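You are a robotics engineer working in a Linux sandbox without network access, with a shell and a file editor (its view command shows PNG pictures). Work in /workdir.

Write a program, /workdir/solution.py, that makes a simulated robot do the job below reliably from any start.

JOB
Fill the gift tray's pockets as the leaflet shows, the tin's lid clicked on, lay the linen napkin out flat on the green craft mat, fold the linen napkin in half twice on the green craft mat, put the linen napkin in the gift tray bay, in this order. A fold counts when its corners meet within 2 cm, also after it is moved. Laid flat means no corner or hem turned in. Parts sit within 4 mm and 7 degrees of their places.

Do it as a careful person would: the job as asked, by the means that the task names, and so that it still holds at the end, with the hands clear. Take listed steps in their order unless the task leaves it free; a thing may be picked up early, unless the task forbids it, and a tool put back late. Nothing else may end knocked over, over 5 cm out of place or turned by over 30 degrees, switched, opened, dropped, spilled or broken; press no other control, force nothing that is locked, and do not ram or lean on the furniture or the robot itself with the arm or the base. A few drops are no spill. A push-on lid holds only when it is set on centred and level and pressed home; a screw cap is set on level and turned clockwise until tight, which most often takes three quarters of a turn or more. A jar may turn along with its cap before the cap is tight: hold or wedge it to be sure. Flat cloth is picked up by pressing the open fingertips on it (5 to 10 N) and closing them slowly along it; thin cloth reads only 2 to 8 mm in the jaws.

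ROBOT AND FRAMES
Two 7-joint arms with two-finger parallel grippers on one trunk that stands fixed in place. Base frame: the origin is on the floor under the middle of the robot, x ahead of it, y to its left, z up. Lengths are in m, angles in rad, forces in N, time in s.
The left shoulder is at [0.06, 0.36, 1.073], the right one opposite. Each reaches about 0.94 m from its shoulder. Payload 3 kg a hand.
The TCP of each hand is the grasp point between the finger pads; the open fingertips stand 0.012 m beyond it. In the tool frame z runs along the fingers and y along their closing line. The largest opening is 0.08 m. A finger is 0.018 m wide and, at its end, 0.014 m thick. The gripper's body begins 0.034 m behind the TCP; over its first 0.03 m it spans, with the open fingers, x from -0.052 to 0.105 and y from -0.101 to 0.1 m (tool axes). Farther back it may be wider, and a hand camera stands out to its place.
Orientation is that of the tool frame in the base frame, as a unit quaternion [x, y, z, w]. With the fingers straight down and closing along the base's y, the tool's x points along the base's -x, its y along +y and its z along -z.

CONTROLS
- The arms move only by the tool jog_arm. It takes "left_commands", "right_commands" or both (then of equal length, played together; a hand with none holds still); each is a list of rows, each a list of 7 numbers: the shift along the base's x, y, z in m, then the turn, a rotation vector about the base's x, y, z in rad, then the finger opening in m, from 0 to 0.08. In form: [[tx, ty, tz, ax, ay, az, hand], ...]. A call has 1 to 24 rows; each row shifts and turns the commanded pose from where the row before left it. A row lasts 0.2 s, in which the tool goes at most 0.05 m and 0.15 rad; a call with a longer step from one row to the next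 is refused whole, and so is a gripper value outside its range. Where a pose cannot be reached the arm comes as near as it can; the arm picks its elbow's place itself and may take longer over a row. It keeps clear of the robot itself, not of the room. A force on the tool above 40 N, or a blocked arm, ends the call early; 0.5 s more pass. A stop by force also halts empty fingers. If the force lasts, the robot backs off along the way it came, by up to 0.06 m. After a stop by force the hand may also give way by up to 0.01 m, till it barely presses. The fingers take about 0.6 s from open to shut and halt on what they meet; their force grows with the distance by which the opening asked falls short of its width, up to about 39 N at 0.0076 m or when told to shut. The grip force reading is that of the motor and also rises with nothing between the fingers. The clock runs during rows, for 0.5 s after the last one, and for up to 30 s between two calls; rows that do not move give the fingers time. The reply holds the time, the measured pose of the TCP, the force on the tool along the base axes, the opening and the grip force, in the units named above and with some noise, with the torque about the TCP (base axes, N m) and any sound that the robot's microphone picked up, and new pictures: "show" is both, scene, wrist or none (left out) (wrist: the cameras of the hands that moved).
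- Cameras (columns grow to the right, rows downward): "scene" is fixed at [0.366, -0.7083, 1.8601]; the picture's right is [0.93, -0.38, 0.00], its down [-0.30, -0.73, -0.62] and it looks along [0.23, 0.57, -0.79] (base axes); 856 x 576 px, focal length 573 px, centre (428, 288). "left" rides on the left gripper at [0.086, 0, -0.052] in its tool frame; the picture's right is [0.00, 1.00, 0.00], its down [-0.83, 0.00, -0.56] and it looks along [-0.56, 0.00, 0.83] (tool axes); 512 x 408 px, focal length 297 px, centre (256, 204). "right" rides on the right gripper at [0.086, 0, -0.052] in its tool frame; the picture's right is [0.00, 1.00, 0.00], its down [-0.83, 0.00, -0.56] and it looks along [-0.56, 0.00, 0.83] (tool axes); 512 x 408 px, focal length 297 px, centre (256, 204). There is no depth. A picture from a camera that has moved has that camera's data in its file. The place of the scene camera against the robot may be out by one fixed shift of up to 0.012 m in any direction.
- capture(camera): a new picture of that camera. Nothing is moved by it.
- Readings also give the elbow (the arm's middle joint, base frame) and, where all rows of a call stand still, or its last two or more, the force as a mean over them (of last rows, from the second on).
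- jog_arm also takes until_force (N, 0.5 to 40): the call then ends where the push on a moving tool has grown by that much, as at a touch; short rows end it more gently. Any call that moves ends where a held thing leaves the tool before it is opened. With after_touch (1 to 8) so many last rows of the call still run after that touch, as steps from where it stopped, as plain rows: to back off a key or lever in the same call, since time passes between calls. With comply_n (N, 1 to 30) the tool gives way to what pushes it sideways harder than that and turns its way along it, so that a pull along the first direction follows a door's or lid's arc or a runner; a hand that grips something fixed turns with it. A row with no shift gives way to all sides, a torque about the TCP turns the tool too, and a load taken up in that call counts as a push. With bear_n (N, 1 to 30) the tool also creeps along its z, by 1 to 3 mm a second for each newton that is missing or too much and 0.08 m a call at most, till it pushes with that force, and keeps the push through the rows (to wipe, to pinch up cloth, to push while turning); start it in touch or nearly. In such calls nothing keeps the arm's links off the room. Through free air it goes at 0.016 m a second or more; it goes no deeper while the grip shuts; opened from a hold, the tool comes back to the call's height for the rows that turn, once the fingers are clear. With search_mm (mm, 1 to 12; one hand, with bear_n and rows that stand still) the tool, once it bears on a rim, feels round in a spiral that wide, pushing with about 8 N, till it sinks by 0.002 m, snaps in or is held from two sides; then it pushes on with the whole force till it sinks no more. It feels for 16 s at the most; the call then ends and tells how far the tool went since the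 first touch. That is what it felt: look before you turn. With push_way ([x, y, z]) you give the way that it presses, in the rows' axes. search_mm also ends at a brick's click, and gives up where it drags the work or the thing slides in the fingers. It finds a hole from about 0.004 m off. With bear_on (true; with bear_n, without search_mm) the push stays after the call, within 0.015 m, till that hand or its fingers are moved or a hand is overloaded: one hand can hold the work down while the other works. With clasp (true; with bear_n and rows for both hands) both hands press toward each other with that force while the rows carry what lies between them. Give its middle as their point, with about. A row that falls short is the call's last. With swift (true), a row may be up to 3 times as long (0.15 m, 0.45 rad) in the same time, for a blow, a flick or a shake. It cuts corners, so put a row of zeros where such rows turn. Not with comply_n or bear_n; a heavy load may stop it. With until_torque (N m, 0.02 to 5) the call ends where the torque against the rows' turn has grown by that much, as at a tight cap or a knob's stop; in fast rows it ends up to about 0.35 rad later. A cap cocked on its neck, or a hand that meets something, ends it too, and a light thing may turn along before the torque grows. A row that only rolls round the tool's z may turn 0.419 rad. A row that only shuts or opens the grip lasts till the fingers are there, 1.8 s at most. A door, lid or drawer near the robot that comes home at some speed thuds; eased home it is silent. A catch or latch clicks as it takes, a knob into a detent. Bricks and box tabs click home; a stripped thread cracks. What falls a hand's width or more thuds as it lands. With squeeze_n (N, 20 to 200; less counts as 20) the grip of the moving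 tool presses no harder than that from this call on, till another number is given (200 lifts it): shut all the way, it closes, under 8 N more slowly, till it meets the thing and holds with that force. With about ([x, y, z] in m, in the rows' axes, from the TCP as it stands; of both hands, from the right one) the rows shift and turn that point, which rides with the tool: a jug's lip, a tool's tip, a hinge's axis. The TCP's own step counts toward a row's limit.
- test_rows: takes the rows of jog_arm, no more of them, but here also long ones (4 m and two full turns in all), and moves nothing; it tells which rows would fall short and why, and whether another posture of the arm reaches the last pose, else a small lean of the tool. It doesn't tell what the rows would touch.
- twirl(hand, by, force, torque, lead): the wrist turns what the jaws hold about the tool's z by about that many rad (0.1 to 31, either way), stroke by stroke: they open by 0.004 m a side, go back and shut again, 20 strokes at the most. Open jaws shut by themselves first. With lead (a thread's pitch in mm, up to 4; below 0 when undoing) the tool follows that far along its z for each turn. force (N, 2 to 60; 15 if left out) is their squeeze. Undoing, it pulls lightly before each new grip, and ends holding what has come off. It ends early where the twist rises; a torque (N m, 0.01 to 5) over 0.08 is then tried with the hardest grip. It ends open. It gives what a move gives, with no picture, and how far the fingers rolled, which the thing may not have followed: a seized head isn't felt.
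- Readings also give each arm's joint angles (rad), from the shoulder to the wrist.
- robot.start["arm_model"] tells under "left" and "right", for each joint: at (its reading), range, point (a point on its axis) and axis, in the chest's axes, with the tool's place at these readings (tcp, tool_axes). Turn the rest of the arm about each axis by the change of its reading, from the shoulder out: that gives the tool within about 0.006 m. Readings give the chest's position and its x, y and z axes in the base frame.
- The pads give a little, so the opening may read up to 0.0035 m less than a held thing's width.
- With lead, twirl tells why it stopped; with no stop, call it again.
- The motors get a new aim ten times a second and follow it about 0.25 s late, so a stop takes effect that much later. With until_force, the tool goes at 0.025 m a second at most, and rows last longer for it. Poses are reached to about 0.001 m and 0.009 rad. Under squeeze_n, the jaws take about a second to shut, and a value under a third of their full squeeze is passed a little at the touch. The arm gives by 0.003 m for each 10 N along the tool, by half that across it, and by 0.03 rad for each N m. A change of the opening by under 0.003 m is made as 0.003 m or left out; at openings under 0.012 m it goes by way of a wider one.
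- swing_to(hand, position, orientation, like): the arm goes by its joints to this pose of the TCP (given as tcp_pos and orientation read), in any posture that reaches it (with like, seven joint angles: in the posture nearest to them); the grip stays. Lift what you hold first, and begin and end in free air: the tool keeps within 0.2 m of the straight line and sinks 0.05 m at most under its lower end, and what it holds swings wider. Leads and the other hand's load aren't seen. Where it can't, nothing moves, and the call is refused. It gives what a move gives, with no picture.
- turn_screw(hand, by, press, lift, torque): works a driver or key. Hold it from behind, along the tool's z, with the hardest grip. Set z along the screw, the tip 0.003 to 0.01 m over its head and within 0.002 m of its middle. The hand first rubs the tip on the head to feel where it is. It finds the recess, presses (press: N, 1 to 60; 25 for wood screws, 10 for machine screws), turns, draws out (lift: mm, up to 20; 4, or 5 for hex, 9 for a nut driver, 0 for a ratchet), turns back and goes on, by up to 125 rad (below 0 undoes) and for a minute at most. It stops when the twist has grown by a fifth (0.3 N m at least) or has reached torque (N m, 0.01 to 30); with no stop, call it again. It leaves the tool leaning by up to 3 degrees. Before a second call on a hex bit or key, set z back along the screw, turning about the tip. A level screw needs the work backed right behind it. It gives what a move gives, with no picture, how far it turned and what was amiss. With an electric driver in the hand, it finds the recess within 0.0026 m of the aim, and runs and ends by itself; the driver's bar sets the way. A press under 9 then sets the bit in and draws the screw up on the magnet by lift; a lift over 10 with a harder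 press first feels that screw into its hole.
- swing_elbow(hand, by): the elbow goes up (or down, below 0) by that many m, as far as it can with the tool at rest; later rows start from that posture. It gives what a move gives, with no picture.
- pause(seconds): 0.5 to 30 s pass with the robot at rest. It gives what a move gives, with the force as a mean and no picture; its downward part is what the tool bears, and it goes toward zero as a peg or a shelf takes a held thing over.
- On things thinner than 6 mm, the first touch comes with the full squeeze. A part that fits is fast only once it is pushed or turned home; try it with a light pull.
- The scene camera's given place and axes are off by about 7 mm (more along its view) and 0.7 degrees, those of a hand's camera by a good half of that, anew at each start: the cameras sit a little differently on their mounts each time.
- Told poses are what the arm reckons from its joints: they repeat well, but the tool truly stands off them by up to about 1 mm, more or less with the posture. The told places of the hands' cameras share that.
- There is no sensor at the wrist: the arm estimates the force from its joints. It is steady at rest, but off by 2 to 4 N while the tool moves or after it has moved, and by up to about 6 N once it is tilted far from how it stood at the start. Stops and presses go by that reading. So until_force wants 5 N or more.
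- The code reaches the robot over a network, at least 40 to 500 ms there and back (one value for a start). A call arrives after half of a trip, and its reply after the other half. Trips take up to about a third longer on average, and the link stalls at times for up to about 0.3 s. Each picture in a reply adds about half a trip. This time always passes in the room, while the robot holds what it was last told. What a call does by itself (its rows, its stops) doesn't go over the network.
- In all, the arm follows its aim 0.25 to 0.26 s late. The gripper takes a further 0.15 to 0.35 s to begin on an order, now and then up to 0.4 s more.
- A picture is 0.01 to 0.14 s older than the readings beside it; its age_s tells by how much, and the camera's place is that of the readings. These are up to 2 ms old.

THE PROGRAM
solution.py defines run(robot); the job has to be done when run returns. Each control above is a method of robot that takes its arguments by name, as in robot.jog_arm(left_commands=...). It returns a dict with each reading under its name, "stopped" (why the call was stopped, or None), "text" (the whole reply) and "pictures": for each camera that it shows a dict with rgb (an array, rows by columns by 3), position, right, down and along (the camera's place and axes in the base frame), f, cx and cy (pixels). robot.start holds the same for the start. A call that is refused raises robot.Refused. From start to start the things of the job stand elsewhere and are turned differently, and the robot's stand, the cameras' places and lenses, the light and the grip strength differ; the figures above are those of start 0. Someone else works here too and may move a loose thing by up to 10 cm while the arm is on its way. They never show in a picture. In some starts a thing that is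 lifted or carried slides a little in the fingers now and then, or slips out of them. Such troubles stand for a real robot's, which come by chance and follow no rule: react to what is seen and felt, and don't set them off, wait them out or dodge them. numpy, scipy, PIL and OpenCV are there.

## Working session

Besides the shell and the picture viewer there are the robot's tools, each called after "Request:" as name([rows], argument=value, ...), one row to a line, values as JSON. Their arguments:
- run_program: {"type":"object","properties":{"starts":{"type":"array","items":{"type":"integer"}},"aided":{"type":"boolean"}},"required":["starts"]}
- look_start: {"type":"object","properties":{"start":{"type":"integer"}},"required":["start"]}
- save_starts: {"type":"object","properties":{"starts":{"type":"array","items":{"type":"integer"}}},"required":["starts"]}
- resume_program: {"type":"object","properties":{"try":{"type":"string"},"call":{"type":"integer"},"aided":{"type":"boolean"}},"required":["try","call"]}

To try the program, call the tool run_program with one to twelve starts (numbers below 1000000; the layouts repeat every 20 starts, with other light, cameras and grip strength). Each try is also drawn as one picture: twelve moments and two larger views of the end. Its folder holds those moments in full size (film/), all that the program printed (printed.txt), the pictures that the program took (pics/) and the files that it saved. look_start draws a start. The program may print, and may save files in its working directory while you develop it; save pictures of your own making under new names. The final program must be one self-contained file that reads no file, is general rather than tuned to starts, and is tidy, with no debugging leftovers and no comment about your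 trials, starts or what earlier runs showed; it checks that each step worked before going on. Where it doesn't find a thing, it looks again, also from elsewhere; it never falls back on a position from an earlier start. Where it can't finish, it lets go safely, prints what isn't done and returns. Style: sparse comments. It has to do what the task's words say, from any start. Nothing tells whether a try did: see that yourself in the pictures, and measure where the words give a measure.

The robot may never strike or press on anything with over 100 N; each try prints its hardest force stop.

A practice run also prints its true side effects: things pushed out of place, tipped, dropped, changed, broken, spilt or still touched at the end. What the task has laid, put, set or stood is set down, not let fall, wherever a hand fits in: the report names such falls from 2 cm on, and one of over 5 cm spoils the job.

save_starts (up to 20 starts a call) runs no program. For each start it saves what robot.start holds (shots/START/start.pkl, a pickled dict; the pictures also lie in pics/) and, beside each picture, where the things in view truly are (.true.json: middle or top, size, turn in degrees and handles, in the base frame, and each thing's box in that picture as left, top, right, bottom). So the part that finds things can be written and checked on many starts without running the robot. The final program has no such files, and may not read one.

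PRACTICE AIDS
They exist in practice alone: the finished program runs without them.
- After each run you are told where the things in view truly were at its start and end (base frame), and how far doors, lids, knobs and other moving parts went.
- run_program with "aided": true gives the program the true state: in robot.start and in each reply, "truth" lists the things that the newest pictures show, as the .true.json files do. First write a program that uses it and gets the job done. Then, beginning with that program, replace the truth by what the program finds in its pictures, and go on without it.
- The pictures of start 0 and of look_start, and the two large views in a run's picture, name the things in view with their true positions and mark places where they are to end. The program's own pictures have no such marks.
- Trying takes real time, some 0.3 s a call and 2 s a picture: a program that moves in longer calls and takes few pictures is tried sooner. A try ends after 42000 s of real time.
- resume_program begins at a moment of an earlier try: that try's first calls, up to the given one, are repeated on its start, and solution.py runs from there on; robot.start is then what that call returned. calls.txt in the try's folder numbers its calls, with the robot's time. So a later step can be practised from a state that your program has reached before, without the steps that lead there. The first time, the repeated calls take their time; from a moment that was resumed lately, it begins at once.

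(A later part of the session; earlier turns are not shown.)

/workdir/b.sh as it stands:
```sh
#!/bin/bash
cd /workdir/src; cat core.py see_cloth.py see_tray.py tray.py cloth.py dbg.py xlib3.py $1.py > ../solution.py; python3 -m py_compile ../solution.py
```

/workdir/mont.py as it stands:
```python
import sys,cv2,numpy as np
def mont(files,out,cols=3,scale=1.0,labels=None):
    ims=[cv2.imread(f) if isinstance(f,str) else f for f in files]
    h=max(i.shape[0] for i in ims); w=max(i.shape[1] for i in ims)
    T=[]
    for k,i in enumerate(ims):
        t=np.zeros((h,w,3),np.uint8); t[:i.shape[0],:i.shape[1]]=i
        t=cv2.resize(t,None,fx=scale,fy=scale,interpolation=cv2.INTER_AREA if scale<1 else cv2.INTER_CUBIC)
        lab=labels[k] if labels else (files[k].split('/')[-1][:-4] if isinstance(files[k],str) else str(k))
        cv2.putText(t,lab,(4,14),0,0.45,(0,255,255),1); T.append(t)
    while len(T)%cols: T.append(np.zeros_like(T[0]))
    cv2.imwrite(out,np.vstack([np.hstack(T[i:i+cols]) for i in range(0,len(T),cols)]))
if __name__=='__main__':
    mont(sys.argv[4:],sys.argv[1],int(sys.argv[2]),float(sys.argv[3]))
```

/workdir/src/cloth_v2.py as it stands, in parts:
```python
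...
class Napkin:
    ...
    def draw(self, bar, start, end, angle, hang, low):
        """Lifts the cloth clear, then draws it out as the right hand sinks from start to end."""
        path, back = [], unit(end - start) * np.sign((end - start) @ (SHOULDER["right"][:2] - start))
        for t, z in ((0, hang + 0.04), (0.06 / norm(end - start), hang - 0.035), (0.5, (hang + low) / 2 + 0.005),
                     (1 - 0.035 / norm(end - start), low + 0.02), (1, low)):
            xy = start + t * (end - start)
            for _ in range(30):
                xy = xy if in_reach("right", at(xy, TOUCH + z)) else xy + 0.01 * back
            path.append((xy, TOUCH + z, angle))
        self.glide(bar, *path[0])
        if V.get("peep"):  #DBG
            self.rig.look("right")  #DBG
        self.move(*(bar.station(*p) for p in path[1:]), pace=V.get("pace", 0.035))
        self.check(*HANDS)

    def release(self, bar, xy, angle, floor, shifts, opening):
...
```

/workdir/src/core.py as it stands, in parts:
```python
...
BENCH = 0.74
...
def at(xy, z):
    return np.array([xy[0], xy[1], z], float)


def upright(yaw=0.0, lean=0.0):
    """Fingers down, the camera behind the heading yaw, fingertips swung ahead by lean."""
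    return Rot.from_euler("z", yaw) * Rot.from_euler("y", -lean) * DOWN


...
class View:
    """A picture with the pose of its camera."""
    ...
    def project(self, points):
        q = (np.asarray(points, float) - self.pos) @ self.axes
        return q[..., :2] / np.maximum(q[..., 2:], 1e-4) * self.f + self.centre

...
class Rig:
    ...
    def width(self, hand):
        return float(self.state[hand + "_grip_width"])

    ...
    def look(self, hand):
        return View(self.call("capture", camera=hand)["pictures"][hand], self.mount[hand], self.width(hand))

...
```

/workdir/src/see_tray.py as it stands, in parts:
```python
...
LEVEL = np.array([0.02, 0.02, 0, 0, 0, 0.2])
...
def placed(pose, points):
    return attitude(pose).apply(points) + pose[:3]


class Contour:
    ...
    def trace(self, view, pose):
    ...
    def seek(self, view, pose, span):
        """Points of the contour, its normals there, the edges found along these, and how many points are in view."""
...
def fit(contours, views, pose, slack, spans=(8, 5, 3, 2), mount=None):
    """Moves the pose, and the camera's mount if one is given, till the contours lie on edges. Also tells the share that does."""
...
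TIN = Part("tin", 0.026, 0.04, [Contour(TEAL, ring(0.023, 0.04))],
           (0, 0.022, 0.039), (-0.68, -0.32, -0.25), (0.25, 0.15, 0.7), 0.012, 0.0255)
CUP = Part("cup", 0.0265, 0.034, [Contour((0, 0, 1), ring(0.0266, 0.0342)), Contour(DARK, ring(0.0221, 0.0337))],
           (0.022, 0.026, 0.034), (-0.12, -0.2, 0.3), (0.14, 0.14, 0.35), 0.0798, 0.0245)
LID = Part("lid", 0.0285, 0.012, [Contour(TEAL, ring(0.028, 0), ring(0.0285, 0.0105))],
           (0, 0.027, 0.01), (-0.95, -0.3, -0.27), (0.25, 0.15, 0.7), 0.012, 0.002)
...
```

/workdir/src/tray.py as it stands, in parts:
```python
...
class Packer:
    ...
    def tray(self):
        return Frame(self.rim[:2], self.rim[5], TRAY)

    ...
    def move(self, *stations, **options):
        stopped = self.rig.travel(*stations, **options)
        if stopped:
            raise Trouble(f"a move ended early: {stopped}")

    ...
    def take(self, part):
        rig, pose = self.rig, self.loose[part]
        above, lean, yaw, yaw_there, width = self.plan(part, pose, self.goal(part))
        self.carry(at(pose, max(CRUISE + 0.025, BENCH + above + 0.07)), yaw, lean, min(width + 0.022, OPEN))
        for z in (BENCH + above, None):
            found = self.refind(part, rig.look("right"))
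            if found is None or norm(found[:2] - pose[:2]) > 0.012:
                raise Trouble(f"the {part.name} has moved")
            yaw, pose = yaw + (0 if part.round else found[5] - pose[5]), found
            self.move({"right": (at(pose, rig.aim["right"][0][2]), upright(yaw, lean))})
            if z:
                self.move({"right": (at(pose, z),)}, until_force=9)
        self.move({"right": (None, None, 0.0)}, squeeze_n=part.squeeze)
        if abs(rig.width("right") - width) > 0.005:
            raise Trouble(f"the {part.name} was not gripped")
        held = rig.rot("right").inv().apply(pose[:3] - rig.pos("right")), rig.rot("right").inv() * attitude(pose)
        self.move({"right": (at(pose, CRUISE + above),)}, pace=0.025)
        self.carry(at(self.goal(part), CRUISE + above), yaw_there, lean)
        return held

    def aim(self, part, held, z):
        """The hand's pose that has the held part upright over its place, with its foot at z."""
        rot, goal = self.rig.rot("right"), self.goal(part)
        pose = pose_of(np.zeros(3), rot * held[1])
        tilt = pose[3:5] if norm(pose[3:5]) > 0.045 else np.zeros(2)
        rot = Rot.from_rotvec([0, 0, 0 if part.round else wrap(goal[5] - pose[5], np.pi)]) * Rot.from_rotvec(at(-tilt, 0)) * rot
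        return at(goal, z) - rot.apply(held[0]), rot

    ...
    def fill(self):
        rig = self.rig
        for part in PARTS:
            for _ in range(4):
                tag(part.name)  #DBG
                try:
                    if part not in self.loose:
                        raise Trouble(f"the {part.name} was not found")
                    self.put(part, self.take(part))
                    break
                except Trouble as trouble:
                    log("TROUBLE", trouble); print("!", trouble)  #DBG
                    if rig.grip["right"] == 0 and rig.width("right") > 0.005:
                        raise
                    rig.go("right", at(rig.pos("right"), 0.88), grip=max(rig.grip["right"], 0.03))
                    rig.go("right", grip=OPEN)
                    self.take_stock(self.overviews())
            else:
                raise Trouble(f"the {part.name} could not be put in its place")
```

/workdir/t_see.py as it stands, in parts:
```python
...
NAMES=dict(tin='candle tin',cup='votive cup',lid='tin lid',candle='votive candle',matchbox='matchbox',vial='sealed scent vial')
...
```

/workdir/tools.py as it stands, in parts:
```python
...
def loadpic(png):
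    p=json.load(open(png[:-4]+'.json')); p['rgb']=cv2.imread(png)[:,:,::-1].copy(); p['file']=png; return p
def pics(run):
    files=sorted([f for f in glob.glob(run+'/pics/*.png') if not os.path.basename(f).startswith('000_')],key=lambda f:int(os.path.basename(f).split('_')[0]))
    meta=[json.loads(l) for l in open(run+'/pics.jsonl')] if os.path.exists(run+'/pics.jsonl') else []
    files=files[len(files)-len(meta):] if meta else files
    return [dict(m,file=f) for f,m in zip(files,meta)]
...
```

View /workdir/v/a.png

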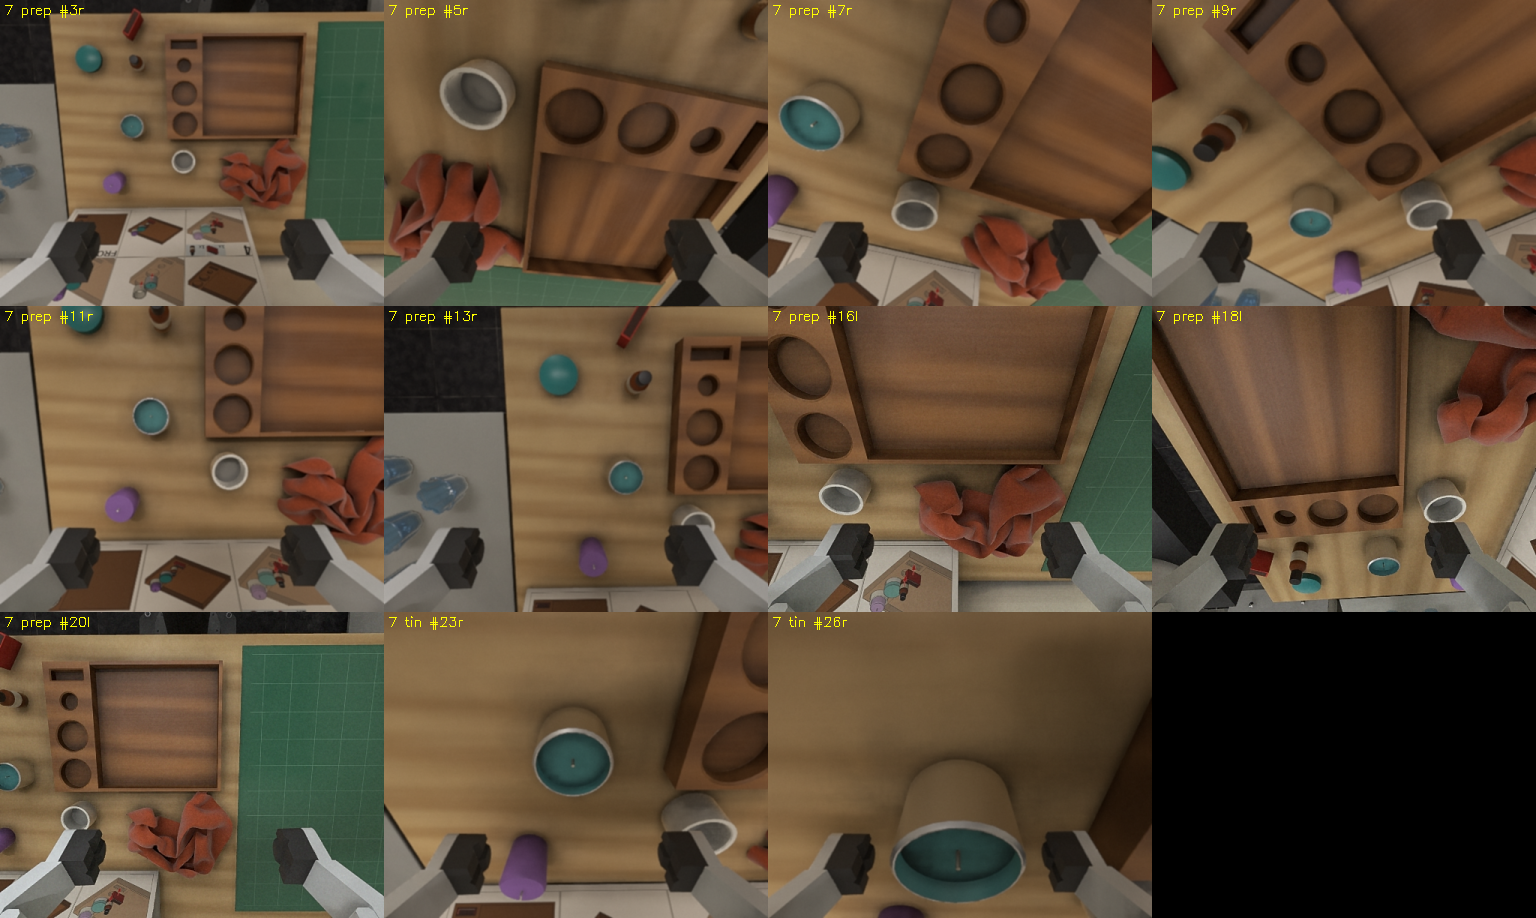

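```bash
cd /workdir; python3 - <<'E'
s=open('/workdir/src/tray.py').read()
s=s.replace('''                    if rig.grip["right"] == 0 and rig.width("right") > 0.005:
                        raise
''','''                    rig.look("right")  #DBG
                    if rig.grip["right"] == 0 and rig.width("right") > 0.005 and rig.state["right_finger_force"] > 5:
                        raise
''').replace('print("!", trouble)','print("!", part.name, str(trouble)[-70:-45] if "early" in str(trouble) else trouble, end="; ")')
s=s.replace('''            self.move({"right": (at(pose, rig.aim["right"][0][2]), upright(yaw, lean))})
            if z:
                self.move({"right": (at(pose, z),)}, until_force=9)
''','''            if z:
                self.move({"right": (at(pose, BENCH + part.height + 0.03), upright(yaw, lean))})
                self.move({"right": (at(pose, z),)}, until_force=9)
        self.move({"right": (at(pose, BENCH + above), upright(yaw, lean))})
''')
open('/workdir/src/tray.py','w').write(s)
E
./b.sh x20
```

```text
(no output)
```

Request:
run_program(starts=[7,3,16,2,8,17], aided=true)

```text
start 7: the program ran to its end; ended at 209 s after 128 calls; force stops 0; side effects: none; picture: runs/032_start7/film.png
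truly, at the start (base frame, m): votive cup middle [0.58, -0.196, 0.757], turned -76.0 degrees; candle tin middle [0.498, -0.309, 0.76], turned -106.0 degrees; sealed scent vial middle [0.362, -0.294, 0.771], turned -53.0 degrees; matchbox middle [0.283, -0.301, 0.758], turned -31.0 degrees; votive candle middle [0.628, -0.358, 0.765], turned 90.0 degrees; tin lid middle [0.347, -0.407, 0.746], turned 134.0 degrees; linen napkin middle [0.626, -0.014, 0.762], its own corners [[0.582, -0.112, 0.745], [0.69, -0.056, 0.741], [0.689, -0.035, 0.75], [0.529, 0.051, 0.756]], 22% lying open; green craft mat top [0.535, 0.4, 0.742], turned -90.0 degrees; gift tray bay top [0.415, -0.043, 0.745], turned -90.0 degrees; gift set leaflet middle [0.776, -0.26, 0.883], turned -90.0 degrees; wooden gift tray middle [0.415, -0.08, 0.754], turned -90.0 degrees; blue flower glass middle [0.605, -0.575, 0.77], turned -90.0 degrees; blue flower glass middle [0.515, -0.575, 0.77], turned -90.0 degrees
truly, at the end (base frame, m): votive cup middle [0.494, -0.193, 0.769], turned -16.0 degrees; candle tin middle [0.427, -0.191, 0.772], turned -59.0 degrees; sealed scent vial middle [0.362, -0.294, 0.771], turned -53.0 degrees; matchbox middle [0.283, -0.301, 0.758], turned -31.0 degrees; votive candle middle [0.628, -0.358, 0.765], turned 90.0 degrees; tin lid middle [0.347, -0.407, 0.746], turned 134.0 degrees; linen napkin middle [0.626, -0.014, 0.762], its own corners [[0.582, -0.112, 0.745], [0.69, -0.056, 0.741], [0.689, -0.035, 0.75], [0.528, 0.05, 0.755]], 22% lying open; gift tray bay top [0.415, -0.043, 0.745], turned -90.0 degrees; blue flower glass middle [0.515, -0.575, 0.77], turned -90.0 degrees; blue flower glass middle [0.605, -0.575, 0.77], turned -90.0 degrees; gift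 set leaflet middle [0.776, -0.26, 0.883], turned -90.0 degrees; blue flower glass middle [0.485, -0.66, 0.77], turned -90.0 degrees; wooden gift tray middle [0.414, -0.08, 0.754], turned -90.0 degrees; blue flower glass middle [0.575, -0.655, 0.77], turned -90.0 degrees; blue flower glass middle [0.665, -0.655, 0.77], turned -90.0 degrees
! tin e held thing left the too; ! cup the cup has moved; ! lid the lid has moved; ! lid the lid has moved; ! lid the lid has moved; ! lid the lid has moved; lid the lid could not be put in its place

start 3: the program ran to its end; ended at 129 s after 115 calls; force stops 0; side effects: none; picture: runs/032_start3/film.png
truly, at the start (base frame, m): votive cup middle [0.761, -0.034, 0.757], turned -99.0 degrees; candle tin middle [0.593, -0.197, 0.76], turned -96.0 degrees; sealed scent vial middle [0.505, -0.171, 0.771], turned -41.0 degrees; matchbox middle [0.493, -0.279, 0.758], turned -96.0 degrees; votive candle middle [0.679, -0.232, 0.765], turned -35.0 degrees; tin lid middle [0.436, -0.179, 0.746], turned 97.0 degrees; linen napkin middle [0.776, 0.136, 0.762], its own corners [[0.732, 0.038, 0.745], [0.84, 0.094, 0.741], [0.839, 0.115, 0.75], [0.679, 0.201, 0.756]], 22% lying open; green craft mat top [0.685, 0.55, 0.742], turned -90.0 degrees; gift tray bay top [0.565, 0.107, 0.745], turned -90.0 degrees; wooden gift tray middle [0.565, 0.07, 0.754], turned -90.0 degrees
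truly, at the end (base frame, m): votive cup middle [0.644, -0.042, 0.769], turned 171.0 degrees; candle tin middle [0.577, -0.042, 0.772], turned -6.0 degrees; sealed scent vial middle [0.505, -0.171, 0.771], turned -41.0 degrees; matchbox middle [0.493, -0.279, 0.758], turned -96.0 degrees; votive candle middle [0.679, -0.232, 0.765], turned -35.0 degrees; tin lid middle [0.436, -0.179, 0.746], turned 97.0 degrees; linen napkin middle [0.776, 0.136, 0.762], its own corners [[0.732, 0.038, 0.745], [0.84, 0.094, 0.741], [0.839, 0.115, 0.75], [0.679, 0.201, 0.756]], 22% lying open; green craft mat top [0.685, 0.55, 0.742], turned -90.0 degrees; gift tray bay top [0.565, 0.107, 0.745], turned -90.0 degrees; blue flower glass middle [0.665, -0.425, 0.77], turned -90.0 degrees; blue flower glass middle [0.755, -0.425, 0.77], turned -90.0 degrees; gift set leaflet middle [0.926, -0.11, 0.883], turned -90.0 degrees; blue flower glass middle [0.635, -0.51, 0.77], turned -90.0 degrees; wooden gift tray middle [0.565, 0.07, 0.754], turned -90.0 degrees; blue flower glass middle [0.725, -0.505, 0.77], turned -90.0 degrees; blue flower glass middle [0.815, -0.505, 0.77], turned -90.0 degrees
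! tin the tin has moved; ! lid the lid has moved; ! lid the lid has moved; ! lid the lid has moved; ! lid the lid has moved; lid the lid could not be put in its place

start 16: the program ran to its end; ended at 76 s after 63 calls; force stops 0; side effects: none; picture: runs/032_start16/film.png
truly, at the start (base frame, m): votive cup middle [0.663, -0.329, 0.757], turned 79.0 degrees; candle tin middle [0.739, -0.248, 0.76], turned -163.0 degrees; sealed scent vial middle [0.672, -0.235, 0.771], turned 84.0 degrees; matchbox middle [0.543, -0.327, 0.758], turned 83.0 degrees; votive candle middle [0.49, -0.42, 0.765], turned 124.0 degrees; tin lid middle [0.63, -0.446, 0.746], turned -10.0 degrees; linen napkin middle [0.726, -0.015, 0.762], its own corners [[0.681, -0.112, 0.745], [0.79, -0.056, 0.741], [0.789, -0.035, 0.75], [0.629, 0.05, 0.756]], 22% lying open; green craft mat top [0.635, 0.4, 0.742], turned -90.0 degrees; gift tray bay top [0.515, -0.043, 0.745], turned -90.0 degrees; wooden gift tray middle [0.515, -0.08, 0.754], turned -90.0 degrees; blue flower glass middle [0.615, -0.575, 0.77], turned -90.0 degrees; gift set leaflet middle [0.876, -0.26, 0.883], turned -90.0 degrees; blue flower glass middle [0.705, -0.575, 0.77], turned -90.0 degrees
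truly, at the end (base frame, m): votive cup middle [0.663, -0.329, 0.757], turned 79.0 degrees; candle tin middle [0.727, -0.308, 0.76], turned -161.0 degrees; sealed scent vial middle [0.672, -0.235, 0.771], turned 84.0 degrees; matchbox middle [0.543, -0.327, 0.758], turned 83.0 degrees; votive candle middle [0.49, -0.42, 0.765], turned 124.0 degrees; tin lid middle [0.63, -0.446, 0.746], turned -10.0 degrees; linen napkin middle [0.726, -0.015, 0.762], its own corners [[0.681, -0.112, 0.745], [0.79, -0.056, 0.741], [0.789, -0.035, 0.75], [0.629, 0.05, 0.756]], 22% lying open; green craft mat top [0.635, 0.4, 0.742], turned -90.0 degrees; gift tray bay top [0.515, -0.043, 0.745], turned -90.0 degrees; blue flower glass middle [0.615, -0.575, 0.77], turned -90.0 degrees; blue flower glass middle [0.705, -0.575, 0.77], turned -90.0 degrees; gift set leaflet middle [0.876, -0.26, 0.883], turned -90.0 degrees; blue flower glass middle [0.585, -0.66, 0.77], turned -90.0 degrees; wooden gift tray middle [0.515, -0.08, 0.754], turned -90.0 degrees; blue flower glass middle [0.675, -0.655, 0.77], turned -90.0 degrees; blue flower glass middle [0.765, -0.655, 0.77], turned -90.0 degrees
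! tin the tin has moved; ! tin the tin has moved; ! tin the tin has moved; ! tin the tin has moved; tin the tin could not be put in its place

start 2: the program ran to its end; ended at 77 s after 62 calls; force stops 0; side effects: none; picture: runs/032_start2/film.png
truly, at the start (base frame, m): votive cup middle [0.596, -0.469, 0.757], turned -145.0 degrees; candle tin middle [0.437, -0.406, 0.76], turned 97.0 degrees; sealed scent vial middle [0.311, -0.513, 0.771], turned 58.0 degrees; matchbox middle [0.507, -0.496, 0.758], turned 152.0 degrees; votive candle middle [0.589, -0.272, 0.765], turned -72.0 degrees; tin lid middle [0.293, -0.398, 0.746], turned 37.0 degrees; linen napkin middle [0.626, -0.114, 0.762], its own corners [[0.582, -0.212, 0.745], [0.69, -0.156, 0.741], [0.689, -0.135, 0.75], [0.529, -0.049, 0.756]], 22% lying open; green craft mat top [0.535, 0.3, 0.742], turned -90.0 degrees; gift tray bay top [0.415, -0.143, 0.745], turned -90.0 degrees; wooden gift tray middle [0.415, -0.18, 0.754], turned -90.0 degrees; gift set leaflet middle [0.776, -0.36, 0.883], turned -90.0 degrees; blue flower glass middle [0.515, -0.675, 0.77], turned -90.0 degrees
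truly, at the end (base frame, m): votive cup middle [0.596, -0.469, 0.757], turned -145.0 degrees; candle tin middle [0.437, -0.406, 0.76], turned 97.0 degrees; sealed scent vial middle [0.311, -0.513, 0.771], turned 58.0 degrees; matchbox middle [0.507, -0.496, 0.758], turned 152.0 degrees; votive candle middle [0.589, -0.272, 0.765], turned -72.0 degrees; tin lid middle [0.293, -0.398, 0.746], turned 37.0 degrees; linen napkin middle [0.626, -0.114, 0.762], its own corners [[0.582, -0.212, 0.745], [0.69, -0.156, 0.741], [0.689, -0.135, 0.75], [0.529, -0.049, 0.756]], 22% lying open; green craft mat top [0.535, 0.3, 0.742], turned -90.0 degrees; gift tray bay top [0.415, -0.143, 0.745], turned -90.0 degrees; blue flower glass middle [0.515, -0.675, 0.77], turned -90.0 degrees; blue flower glass middle [0.605, -0.675, 0.77], turned -90.0 degrees; gift set leaflet middle [0.776, -0.36, 0.883], turned -90.0 degrees; blue flower glass middle [0.485, -0.76, 0.77], turned -90.0 degrees; wooden gift tray middle [0.415, -0.18, 0.754], turned -90.0 degrees; blue flower glass middle [0.575, -0.755, 0.77], turned -90.0 degrees; blue flower glass middle [0.665, -0.755, 0.77], turned -90.0 degrees
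! tin the tin has moved; ! tin the tin has moved; ! tin the tin has moved; ! tin the tin has moved; tin the tin could not be put in its place

start 8: the program ran to its end; ended at 135 s after 107 calls; force stops 0; side effects: none; picture: runs/032_start8/film.png
truly, at the start (base frame, m): votive cup middle [0.778, -0.318, 0.757], turned 174.0 degrees; candle tin middle [0.584, -0.365, 0.76], turned -40.0 degrees; sealed scent vial middle [0.519, -0.469, 0.771], turned 91.0 degrees; matchbox middle [0.461, -0.464, 0.758], turned -105.0 degrees; votive candle middle [0.711, -0.451, 0.765], turned -81.0 degrees; tin lid middle [0.48, -0.34, 0.746], turned 174.0 degrees; linen napkin middle [0.776, -0.065, 0.762], its own corners [[0.731, -0.162, 0.745], [0.84, -0.106, 0.741], [0.839, -0.085, 0.75], [0.679, 0.0, 0.756]], 22% lying open; green craft mat top [0.685, 0.35, 0.742], turned -90.0 degrees; gift tray bay top [0.565, -0.093, 0.745], turned -90.0 degrees; wooden gift tray middle [0.565, -0.13, 0.754], turned -90.0 degrees; gift set leaflet middle [0.925, -0.302, 0.883], turned -90.0 degrees; blue flower glass middle [0.665, -0.625, 0.77], turned -90.0 degrees; blue flower glass middle [0.755, -0.625, 0.77], turned -90.0 degrees
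truly, at the end (base frame, m): votive cup middle [0.814, -0.231, 0.757], turned -179.0 degrees; candle tin middle [0.577, -0.243, 0.772], turned 34.0 degrees; sealed scent vial middle [0.519, -0.469, 0.771], turned 91.0 degrees; matchbox middle [0.461, -0.464, 0.758], turned -105.0 degrees; votive candle middle [0.711, -0.451, 0.765], turned -81.0 degrees; tin lid middle [0.48, -0.34, 0.746], turned 174.0 degrees; linen napkin middle [0.776, -0.065, 0.762], its own corners [[0.731, -0.162, 0.745], [0.84, -0.106, 0.741], [0.839, -0.085, 0.75], [0.679, 0.0, 0.756]], 22% lying open; green craft mat top [0.685, 0.35, 0.742], turned -90.0 degrees; gift tray bay top [0.565, -0.093, 0.745], turned -90.0 degrees; blue flower glass middle [0.665, -0.625, 0.77], turned -90.0 degrees; blue flower glass middle [0.755, -0.625, 0.77], turned -90.0 degrees; gift set leaflet middle [0.925, -0.302, 0.883], turned -90.0 degrees; blue flower glass middle [0.635, -0.71, 0.77], turned -90.0 degrees; wooden gift tray middle [0.565, -0.13, 0.754], turned -90.0 degrees; blue flower glass middle [0.725, -0.705, 0.77], turned -90.0 degrees; blue flower glass middle [0.815, -0.705, 0.77], turned -90.0 degrees
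! tin the tin has moved; ! tin the tin has moved; ! cup the cup has moved; ! cup the cup has moved; ! cup the cup has moved; ! cup the cup has moved; cup the cup could not be put in its place

start 17: the program ran to its end; ended at 85 s after 69 calls; force stops 0; side effects: none; picture: runs/032_start17/film.png
truly, at the start (base frame, m): votive cup middle [0.607, -0.331, 0.757], turned 149.0 degrees; candle tin middle [0.523, -0.287, 0.76], turned 176.0 degrees; sealed scent vial middle [0.412, -0.292, 0.771], turned -20.0 degrees; matchbox middle [0.449, -0.441, 0.758], turned 173.0 degrees; votive candle middle [0.73, -0.154, 0.765], turned 4.0 degrees; tin lid middle [0.453, -0.376, 0.746], turned 122.0 degrees; linen napkin middle [0.726, -0.015, 0.762], its own corners [[0.681, -0.112, 0.745], [0.79, -0.056, 0.741], [0.789, -0.035, 0.75], [0.629, 0.05, 0.756]], 22% lying open; green craft mat top [0.635, 0.4, 0.742], turned -90.0 degrees; gift tray bay top [0.515, -0.043, 0.745], turned -90.0 degrees; wooden gift tray middle [0.515, -0.08, 0.754], turned -90.0 degrees; gift set leaflet middle [0.876, -0.26, 0.883], turned -90.0 degrees; blue flower glass middle [0.615, -0.575, 0.77], turned -90.0 degrees
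truly, at the end (base frame, m): votive cup middle [0.607, -0.331, 0.757], turned 149.0 degrees; candle tin middle [0.523, -0.287, 0.76], turned 176.0 degrees; sealed scent vial middle [0.412, -0.292, 0.771], turned -20.0 degrees; matchbox middle [0.449, -0.441, 0.758], turned 173.0 degrees; votive candle middle [0.73, -0.154, 0.765], turned 4.0 degrees; tin lid middle [0.453, -0.376, 0.746], turned 122.0 degrees; linen napkin middle [0.726, -0.015, 0.762], its own corners [[0.681, -0.112, 0.745], [0.79, -0.056, 0.741], [0.789, -0.035, 0.75], [0.629, 0.05, 0.756]], 22% lying open; gift tray bay top [0.515, -0.043, 0.745], turned -90.0 degrees; blue flower glass middle [0.615, -0.575, 0.77], turned -90.0 degrees; blue flower glass middle [0.705, -0.575, 0.77], turned -90.0 degrees; gift set leaflet middle [0.876, -0.26, 0.883], turned -90.0 degrees; blue flower glass middle [0.585, -0.66, 0.77], turned -90.0 degrees; wooden gift tray middle [0.515, -0.08, 0.754], turned -90.0 degrees; blue flower glass middle [0.675, -0.655, 0.77], turned -90.0 degrees; blue flower glass middle [0.765, -0.655, 0.77], turned -90.0 degrees
! tin the tin has moved; ! tin the tin has moved; ! tin the tin has moved; ! tin the tin has moved; tin the tin could not be put in its place
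```

```bash
cd /workdir; for k in 7 3 16 8; do echo == $k; grep -E "^(refind|near|in hand|hand|landed|seated|tray|plan|pressed|calibrated)" runs/032_start$k/log.txt | sed -E 's/true \[[^]]*\]//; s/([0-9]\.[0-9]{3})[0-9]+/\1/g' | head -36 | cut -c1-110 | paste - - ; done; python3 - <<'E'
from tools import *
F=[]
for r,t,ii in(('032_start3','lid',(0,1)),('032_start2','tin',(0,1)),('032_start8','cup',(0,1)),('032_start3','tin',(-3,-2,-1)),('032_start3','cup',(-3,-2,-1))):
    P=[p for p in pics('runs/'+r) if p['tag']==t]; F+=[P[i]['file'] for i in ii]
mont(F,'v/a.png',4,0.7)
E
```

```text
== 7
calibrated right [ 0.414 -0.080  0.768   0.      0.      0.000 -0.000  0.004   0.004  0.011  0.008  0.008] 0.9	calibrated left [ 0.414  -0.080  0.768   0.      0.     -0.004  0.001  0.001 -0.001  0.003 -0.003  0.008] 0.99
plan tin [0.772 0.037 0.     0.     1.832 0.052 ]	refind tin 1.0
near tin err [-0.5 -0.8  0. ]  [0.74, 0.78] tilt 0 	refind tin 0.812
near tin err [-0.8 -1.   0. ]  [0.74, 0.78] tilt 0 	plan tin [ 1.777  0.038 -0.174  1.309   1.309   0.052 ]
refind tin 1.0	near tin err [ 0.3 -0.3  0. ]  [0.74, 0.78] tilt 0 
refind tin 0.666	near tin err [ 0.2 -0.2  0. ]  [0.74, 0.78] tilt 0 
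tray [0.680 0.067 0.     0.     0.     4.851] 0.756	in hand tin 1.0 [  0.412   0.416 -35.015]
hand tin err [-0.5 -0.9  0.7]  [0.815, 0.855] tilt 0 	tray [1.005  0.031 0.     0.     0.     2.481] 0.590
in hand tin 1.0 [  0.441   0.488 -35.015]	hand tin err [ 0.2 -1.6  1.3]  [0.775, 0.815] tilt 0 
landed [ 0.425 -0.192   0.766]	seated tin 0.270 [-1.009 -0.080  0.      0.      0.     -0.099]
seated tin err [-2.5 -1.  -7. ]  [0.752, 0.792] tilt 0 	tray [0.662 0.051 0.     0.     0.     3.259] 0.737
plan cup [ 9.419  0.037 -0.174 -0.523  0.523  0.053 ]	refind cup 0.270
near cup err [-0.2 -0.5  0. ]  [0.74, 0.774] tilt 0 	plan cup [ 9.414  0.037 -0.174 -0.523  0.523  0.053 ]
refind cup 0.885	near cup err [-0.4 -0.4  0. ]  [0.74, 0.774] tilt 0 
refind cup 0.854	near cup err [-0.3 -0.5  0. ]  [0.74, 0.774] tilt 0 
tray [ 1.103 -0.176  0.      0.      0.      6.075] 0.413	in hand cup 0.742 [ 0.282 -0.843 47.273]
hand cup err [ 0.9 -0.5 -0.9]  [0.814, 0.849] tilt 0 	tray [ 0.473 -0.125  0.      0.      0.      7.005] 0.189
in hand cup 0.731 [ 0.273 -0.863 47.276]	hand cup err [ 0.5 -0.1 -1.1]  [0.776, 0.81] tilt 0 
== 3
calibrated right [ 0.564  0.068  0.768   0.      0.      0.003 -0.002  0.000 -0.001  -0.006 -0.003  0.001] 0.9	calibrated left [ 0.565  0.069  0.768   0.      0.     -0.006 -0.001 -0.000 -0.012 -0.001  0.003  0.011] 0.981
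plan tin [ 1.320  0.038 -0.174 -0.261  1.309   0.052 ]	refind tin 1.0
near tin err [-0.3 -0.5  0. ]  [0.74, 0.78] tilt 0 	refind tin 0.375
near tin err [-0.7 -0.6  0. ]  [0.74, 0.78] tilt 0 	plan tin [ 1.320  0.038 -0.174 -0.261  1.309   0.052 ]
refind tin 1.0	near tin err [-0.4 -0.5  0. ]  [0.74, 0.78] tilt 0 
refind tin 0.666	near tin err [-0.9 -0.8  0. ]  [0.74, 0.78] tilt 0 
tray [-1.170 -0.088  0.      0.      0.      9.567] 0.807	in hand tin 1.0 [  0.609   0.037 106.693]
hand tin err [ 0.1 -1.7  0.6]  [0.815, 0.855] tilt 0 	tray [-1.075 -0.103  0.      0.      0.      8.378] 0.592
in hand tin 1.0 [  0.739   0.029 106.424]	hand tin err [ 0.1 -1.   1.2]  [0.774, 0.814] tilt 0 
landed [ 0.578 -0.042  0.765]	seated tin 0.25 [ 0.696  2.519   0.      0.      0.     50.515]
seated tin err [ 0.8  2.3 -7. ]  [0.752, 0.792] tilt 0 	tray [-1.332 -0.069   0.      0.      0.     10.179] 0.733
plan cup [ 9.511  0.037  0.174  0.785 -0.785  0.053 ]	refind cup 0.937
near cup err [ 0.1 -0.5  0. ]  [0.74, 0.774] tilt 0 	refind cup 0.739
near cup err [-0.7 -1.   0. ]  [0.74, 0.774] tilt 0 	tray [-1.330 -0.866  0.      0.      0.     14.052] 0.579
in hand cup 0.661 [  0.481   0.133 -90.243]	hand cup err [-0.7 -0.5 -0.5]  [0.815, 0.849] tilt 0 
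tray [-0.965 -0.738  0.      0.      0.     12.014 ] 0.354	in hand cup 0.768 [  0.213  -0.021 -90.099]
hand cup err [-0.  -0.9 -0.7]  [0.776, 0.81] tilt 0 	landed [ 0.644 -0.042  0.751]
seated cup 0.020 [  3.195  -4.438   0.       0.       0.     -63.829]	seated cup err [ 4.1 -5.1 -7. ]  [0.752, 0.786] tilt 0 
== 16
calibrated right [ 0.514 -0.080  0.768   0.      0.     -0.000  0.002  0.000 -0.005  -0.000 -0.001  0.    ] 0.	calibrated left [ 0.514 -0.078  0.768   0.      0.     -0.009  0.000 -0.005 -0.000  0.001 -0.005  0.005] 0.990
plan tin [ 1.337   0.038 -0.174  0.261  1.309   0.052 ]	refind tin 0.895
near tin err [-0.4  1.1  0. ]  [0.74, 0.78] tilt 0 	refind tin 0.062
near tin err [-0.7  1.   0. ]  [0.74, 0.78] tilt 0 	plan tin [ 1.337   0.038 -0.174  0.261  1.309   0.052 ]
refind tin 0.0	near tin err [ 5.9 33.3  0. ]  [0.74, 0.78] tilt 0 
plan tin [ 1.335  0.038 -0.174  0.      1.309   0.052 ]	refind tin 0.083
near tin err [-0.6  0.4  0. ]  [0.74, 0.78] tilt 0 	plan tin [ 1.335  0.038 -0.174  0.      1.309   0.052 ]
refind tin 1.0	near tin err [-0.6  0.7  0. ]  [0.74, 0.78] tilt 0 
refind tin 0.166	near tin err [-0.7  0.7  0. ]  [0.74, 0.78] tilt 0 
== 8
calibrated right [ 0.564 -0.13    0.768   0.      0.      0.000 -0.002  0.003   0.004 -0.000 -0.002  0.003] 0.	calibrated left [ 0.563 -0.130  0.768   0.      0.     -0.005 -0.000 -0.003 -0.004 -0.004 -0.005  0.005] 0.967
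plan tin [0.458 0.037 0.     0.     1.309  0.052 ]	refind tin 0.0
near tin err [-0.7  0.4  0. ]  [0.74, 0.78] tilt 0 	plan tin [0.458 0.037 0.     0.     1.309  0.052 ]
refind tin 1.0	near tin err [-0.5  0.5  0. ]  [0.74, 0.78] tilt 0 
refind tin 0.229	near tin err [-1.2  0.3  0. ]  [0.74, 0.78] tilt 0 
plan tin [0.458 0.037 0.     0.     1.309  0.052 ]	refind tin 1.0
near tin err [-0.8  0.5  0. ]  [0.74, 0.78] tilt 0 	refind tin 0.833
near tin err [-1.1  0.3  0. ]  [0.74, 0.78] tilt 0 	tray [0.188 0.101 0.     0.     0.     7.523] 0.804
in hand tin 1.0 [ 0.382 -0.363 98.736]	hand tin err [-1.2 -2.7  1.7]  [0.814, 0.855] tilt 0 
tray [ 0.499 -0.115  0.      0.      0.      5.915] 0.691	in hand tin 0.931 [-0.612  -0.463 98.658]
hand tin err [-1.1 -3.6  1.8]  [0.773, 0.813] tilt 0 	landed [ 0.576 -0.239  0.769]
seated tin 0.291 [  1.318   1.066   0.       0.       0.     -28.078]	seated tin err [-0.5  2.6 -7. ]  [0.752, 0.792] tilt 0 
tray [ 0.039 -0.146  0.      0.      0.      7.449] 0.809	plan cup [ 9.142  0.037 -0.174  0.      0.523  0.053 ]
refind cup 0.895	near cup err [-0.8  0.6  0. ]  [0.74, 0.774] tilt 0 
refind cup 0.0	near cup err [-36.8 -85.2   0. ]  [0.74, 0.774] tilt 0 
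plan cup [ 9.667  0.037  0.174 -0.261 -0.785  0.053 ]	refind cup 0.916
near cup err [-1.5  0.4  0. ]  [0.74, 0.774] tilt 0 	refind cup 0.336
near cup err [-3.4  0.8  0. ]  [0.74, 0.774] tilt 0 	plan cup [ 9.294  0.037  0.174 -0.261 -0.785  0.053 ]
```

View /workdir/v/a.png

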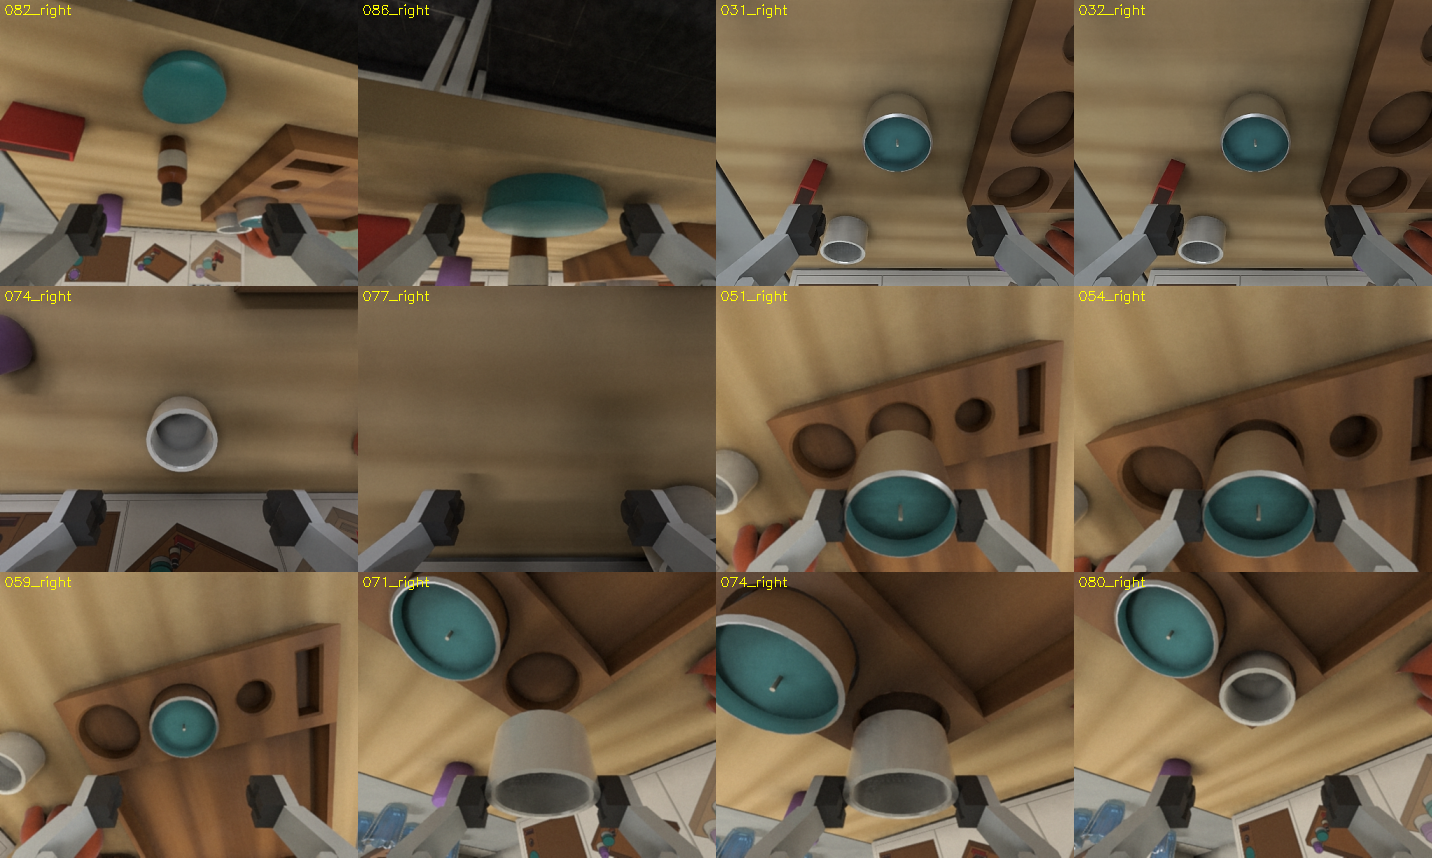

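```bash
cd /workdir; cat > t_dbg.py <<'E'
from t_see import *
def view(p): return View(loadpic(p['file']),np.array(p['mount']),p['state'][p['cam']+'_grip_width'])
def tpose(p,part):
    t=[t for t in p['truth'] if t['name']==NAMES[part.name]]
    if not t: return None
    t=t[0]; return np.r_[t['centre'][:2],t['centre'][2]-part.height/2,0,0,np.radians(t['yaw'])]
def overlay(v,part,x,size=(300,260),s=2):
    im=cv2.resize(cv2.convertScaleAbs(v.rgb[:,:,::-1],alpha=1.4),None,fx=s,fy=s,interpolation=cv2.INTER_CUBIC)
    for ct in part.contours:
        for a in v.project(placed(x,ct.trace(v,x)[0])): cv2.circle(im,tuple(np.int32((a+.5)*s)),1,(0,255,0),-1)
        for a in ct.seek(v,x,5)[2]: cv2.circle(im,tuple(np.int32((a+.5)*s)),1,(0,0,255),-1)
    u=v.project(placed(x,[[0,0,part.height*.8]])[0])*s; return cv2.getRectSubPix(im,size,(float(u[0]),float(u[1])))
if __name__=='__main__':
  ims=[]
  for r,part,ii in(('032_start3',LID,(0,1)),('032_start2',TIN,(0,)),('032_start8',TIN,(0,)),('032_start3',TIN,(1,-2)),('032_start7',CUP,(0,)),('032_start3',CUP,(1,))):
    P=[p for p in pics('runs/'+r) if p['tag']==part.name]
    for i in ii:
        v=view(P[i]); x=tpose(P[i],part); print(r,part.name,[len(part.contours[0].seek(v,x,s)[0]) for s in(14,8,4,2)],fit(part.contours,[v],x,LEVEL,(14,8,4,2)))
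        ims.append(overlay(v,part,x,(390,300)))
  mont(ims,'v/a.png',4)
E
python3 t_dbg.py
```

```text
032_start3 lid [48, 48, 48, 48] (array([ 0.436 , -0.1799,  0.74  ,  0.    ,  0.    ,  1.7209,  0.    ,  0.    ,  0.    ,  0.    ,  0.    ,  0.    ]), 0.9583333333333334)
032_start3 lid [47, 47, 43, 36] (array([ 0.435 , -0.1798,  0.74  ,  0.    ,  0.    ,  1.8657,  0.    ,  0.    ,  0.    ,  0.    ,  0.    ,  0.    ]), 0.5833333333333334)
032_start2 tin [48, 48, 48, 48] (array([ 0.4371, -0.4057,  0.74  ,  0.    ,  0.    ,  2.132 ,  0.    ,  0.    ,  0.    ,  0.    ,  0.    ,  0.    ]), 0.9583333333333334)
032_start8 tin [48, 48, 48, 44] (array([ 0.5833, -0.3646,  0.74  ,  0.    ,  0.    , -0.3742,  0.    ,  0.    ,  0.    ,  0.    ,  0.    ,  0.    ]), 1.0)
032_start3 tin [48, 48, 42, 32] (array([ 0.5923, -0.1976,  0.74  ,  0.    ,  0.    , -1.2511,  0.    ,  0.    ,  0.    ,  0.    ,  0.    ,  0.    ]), 0.375)
032_start3 tin [35, 35, 35, 31] (array([ 0.5783, -0.0419,  0.774 ,  0.    ,  0.    , -0.2102,  0.    ,  0.    ,  0.    ,  0.    ,  0.    ,  0.    ]), 0.14285714285714285)
032_start7 cup [48, 48, 48, 48] (array([ 0.5798, -0.1966,  0.74  ,  0.    ,  0.    , -1.1666,  0.    ,  0.    ,  0.    ,  0.    ,  0.    ,  0.    ]), 0.90625)
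032_start3 cup [47, 47, 47, 47] (array([ 0.7603, -0.035 ,  0.74  ,  0.    ,  0.    , -1.7022,  0.    ,  0.    ,  0.    ,  0.    ,  0.    ,  0.    ]), 0.7395833333333334)
```

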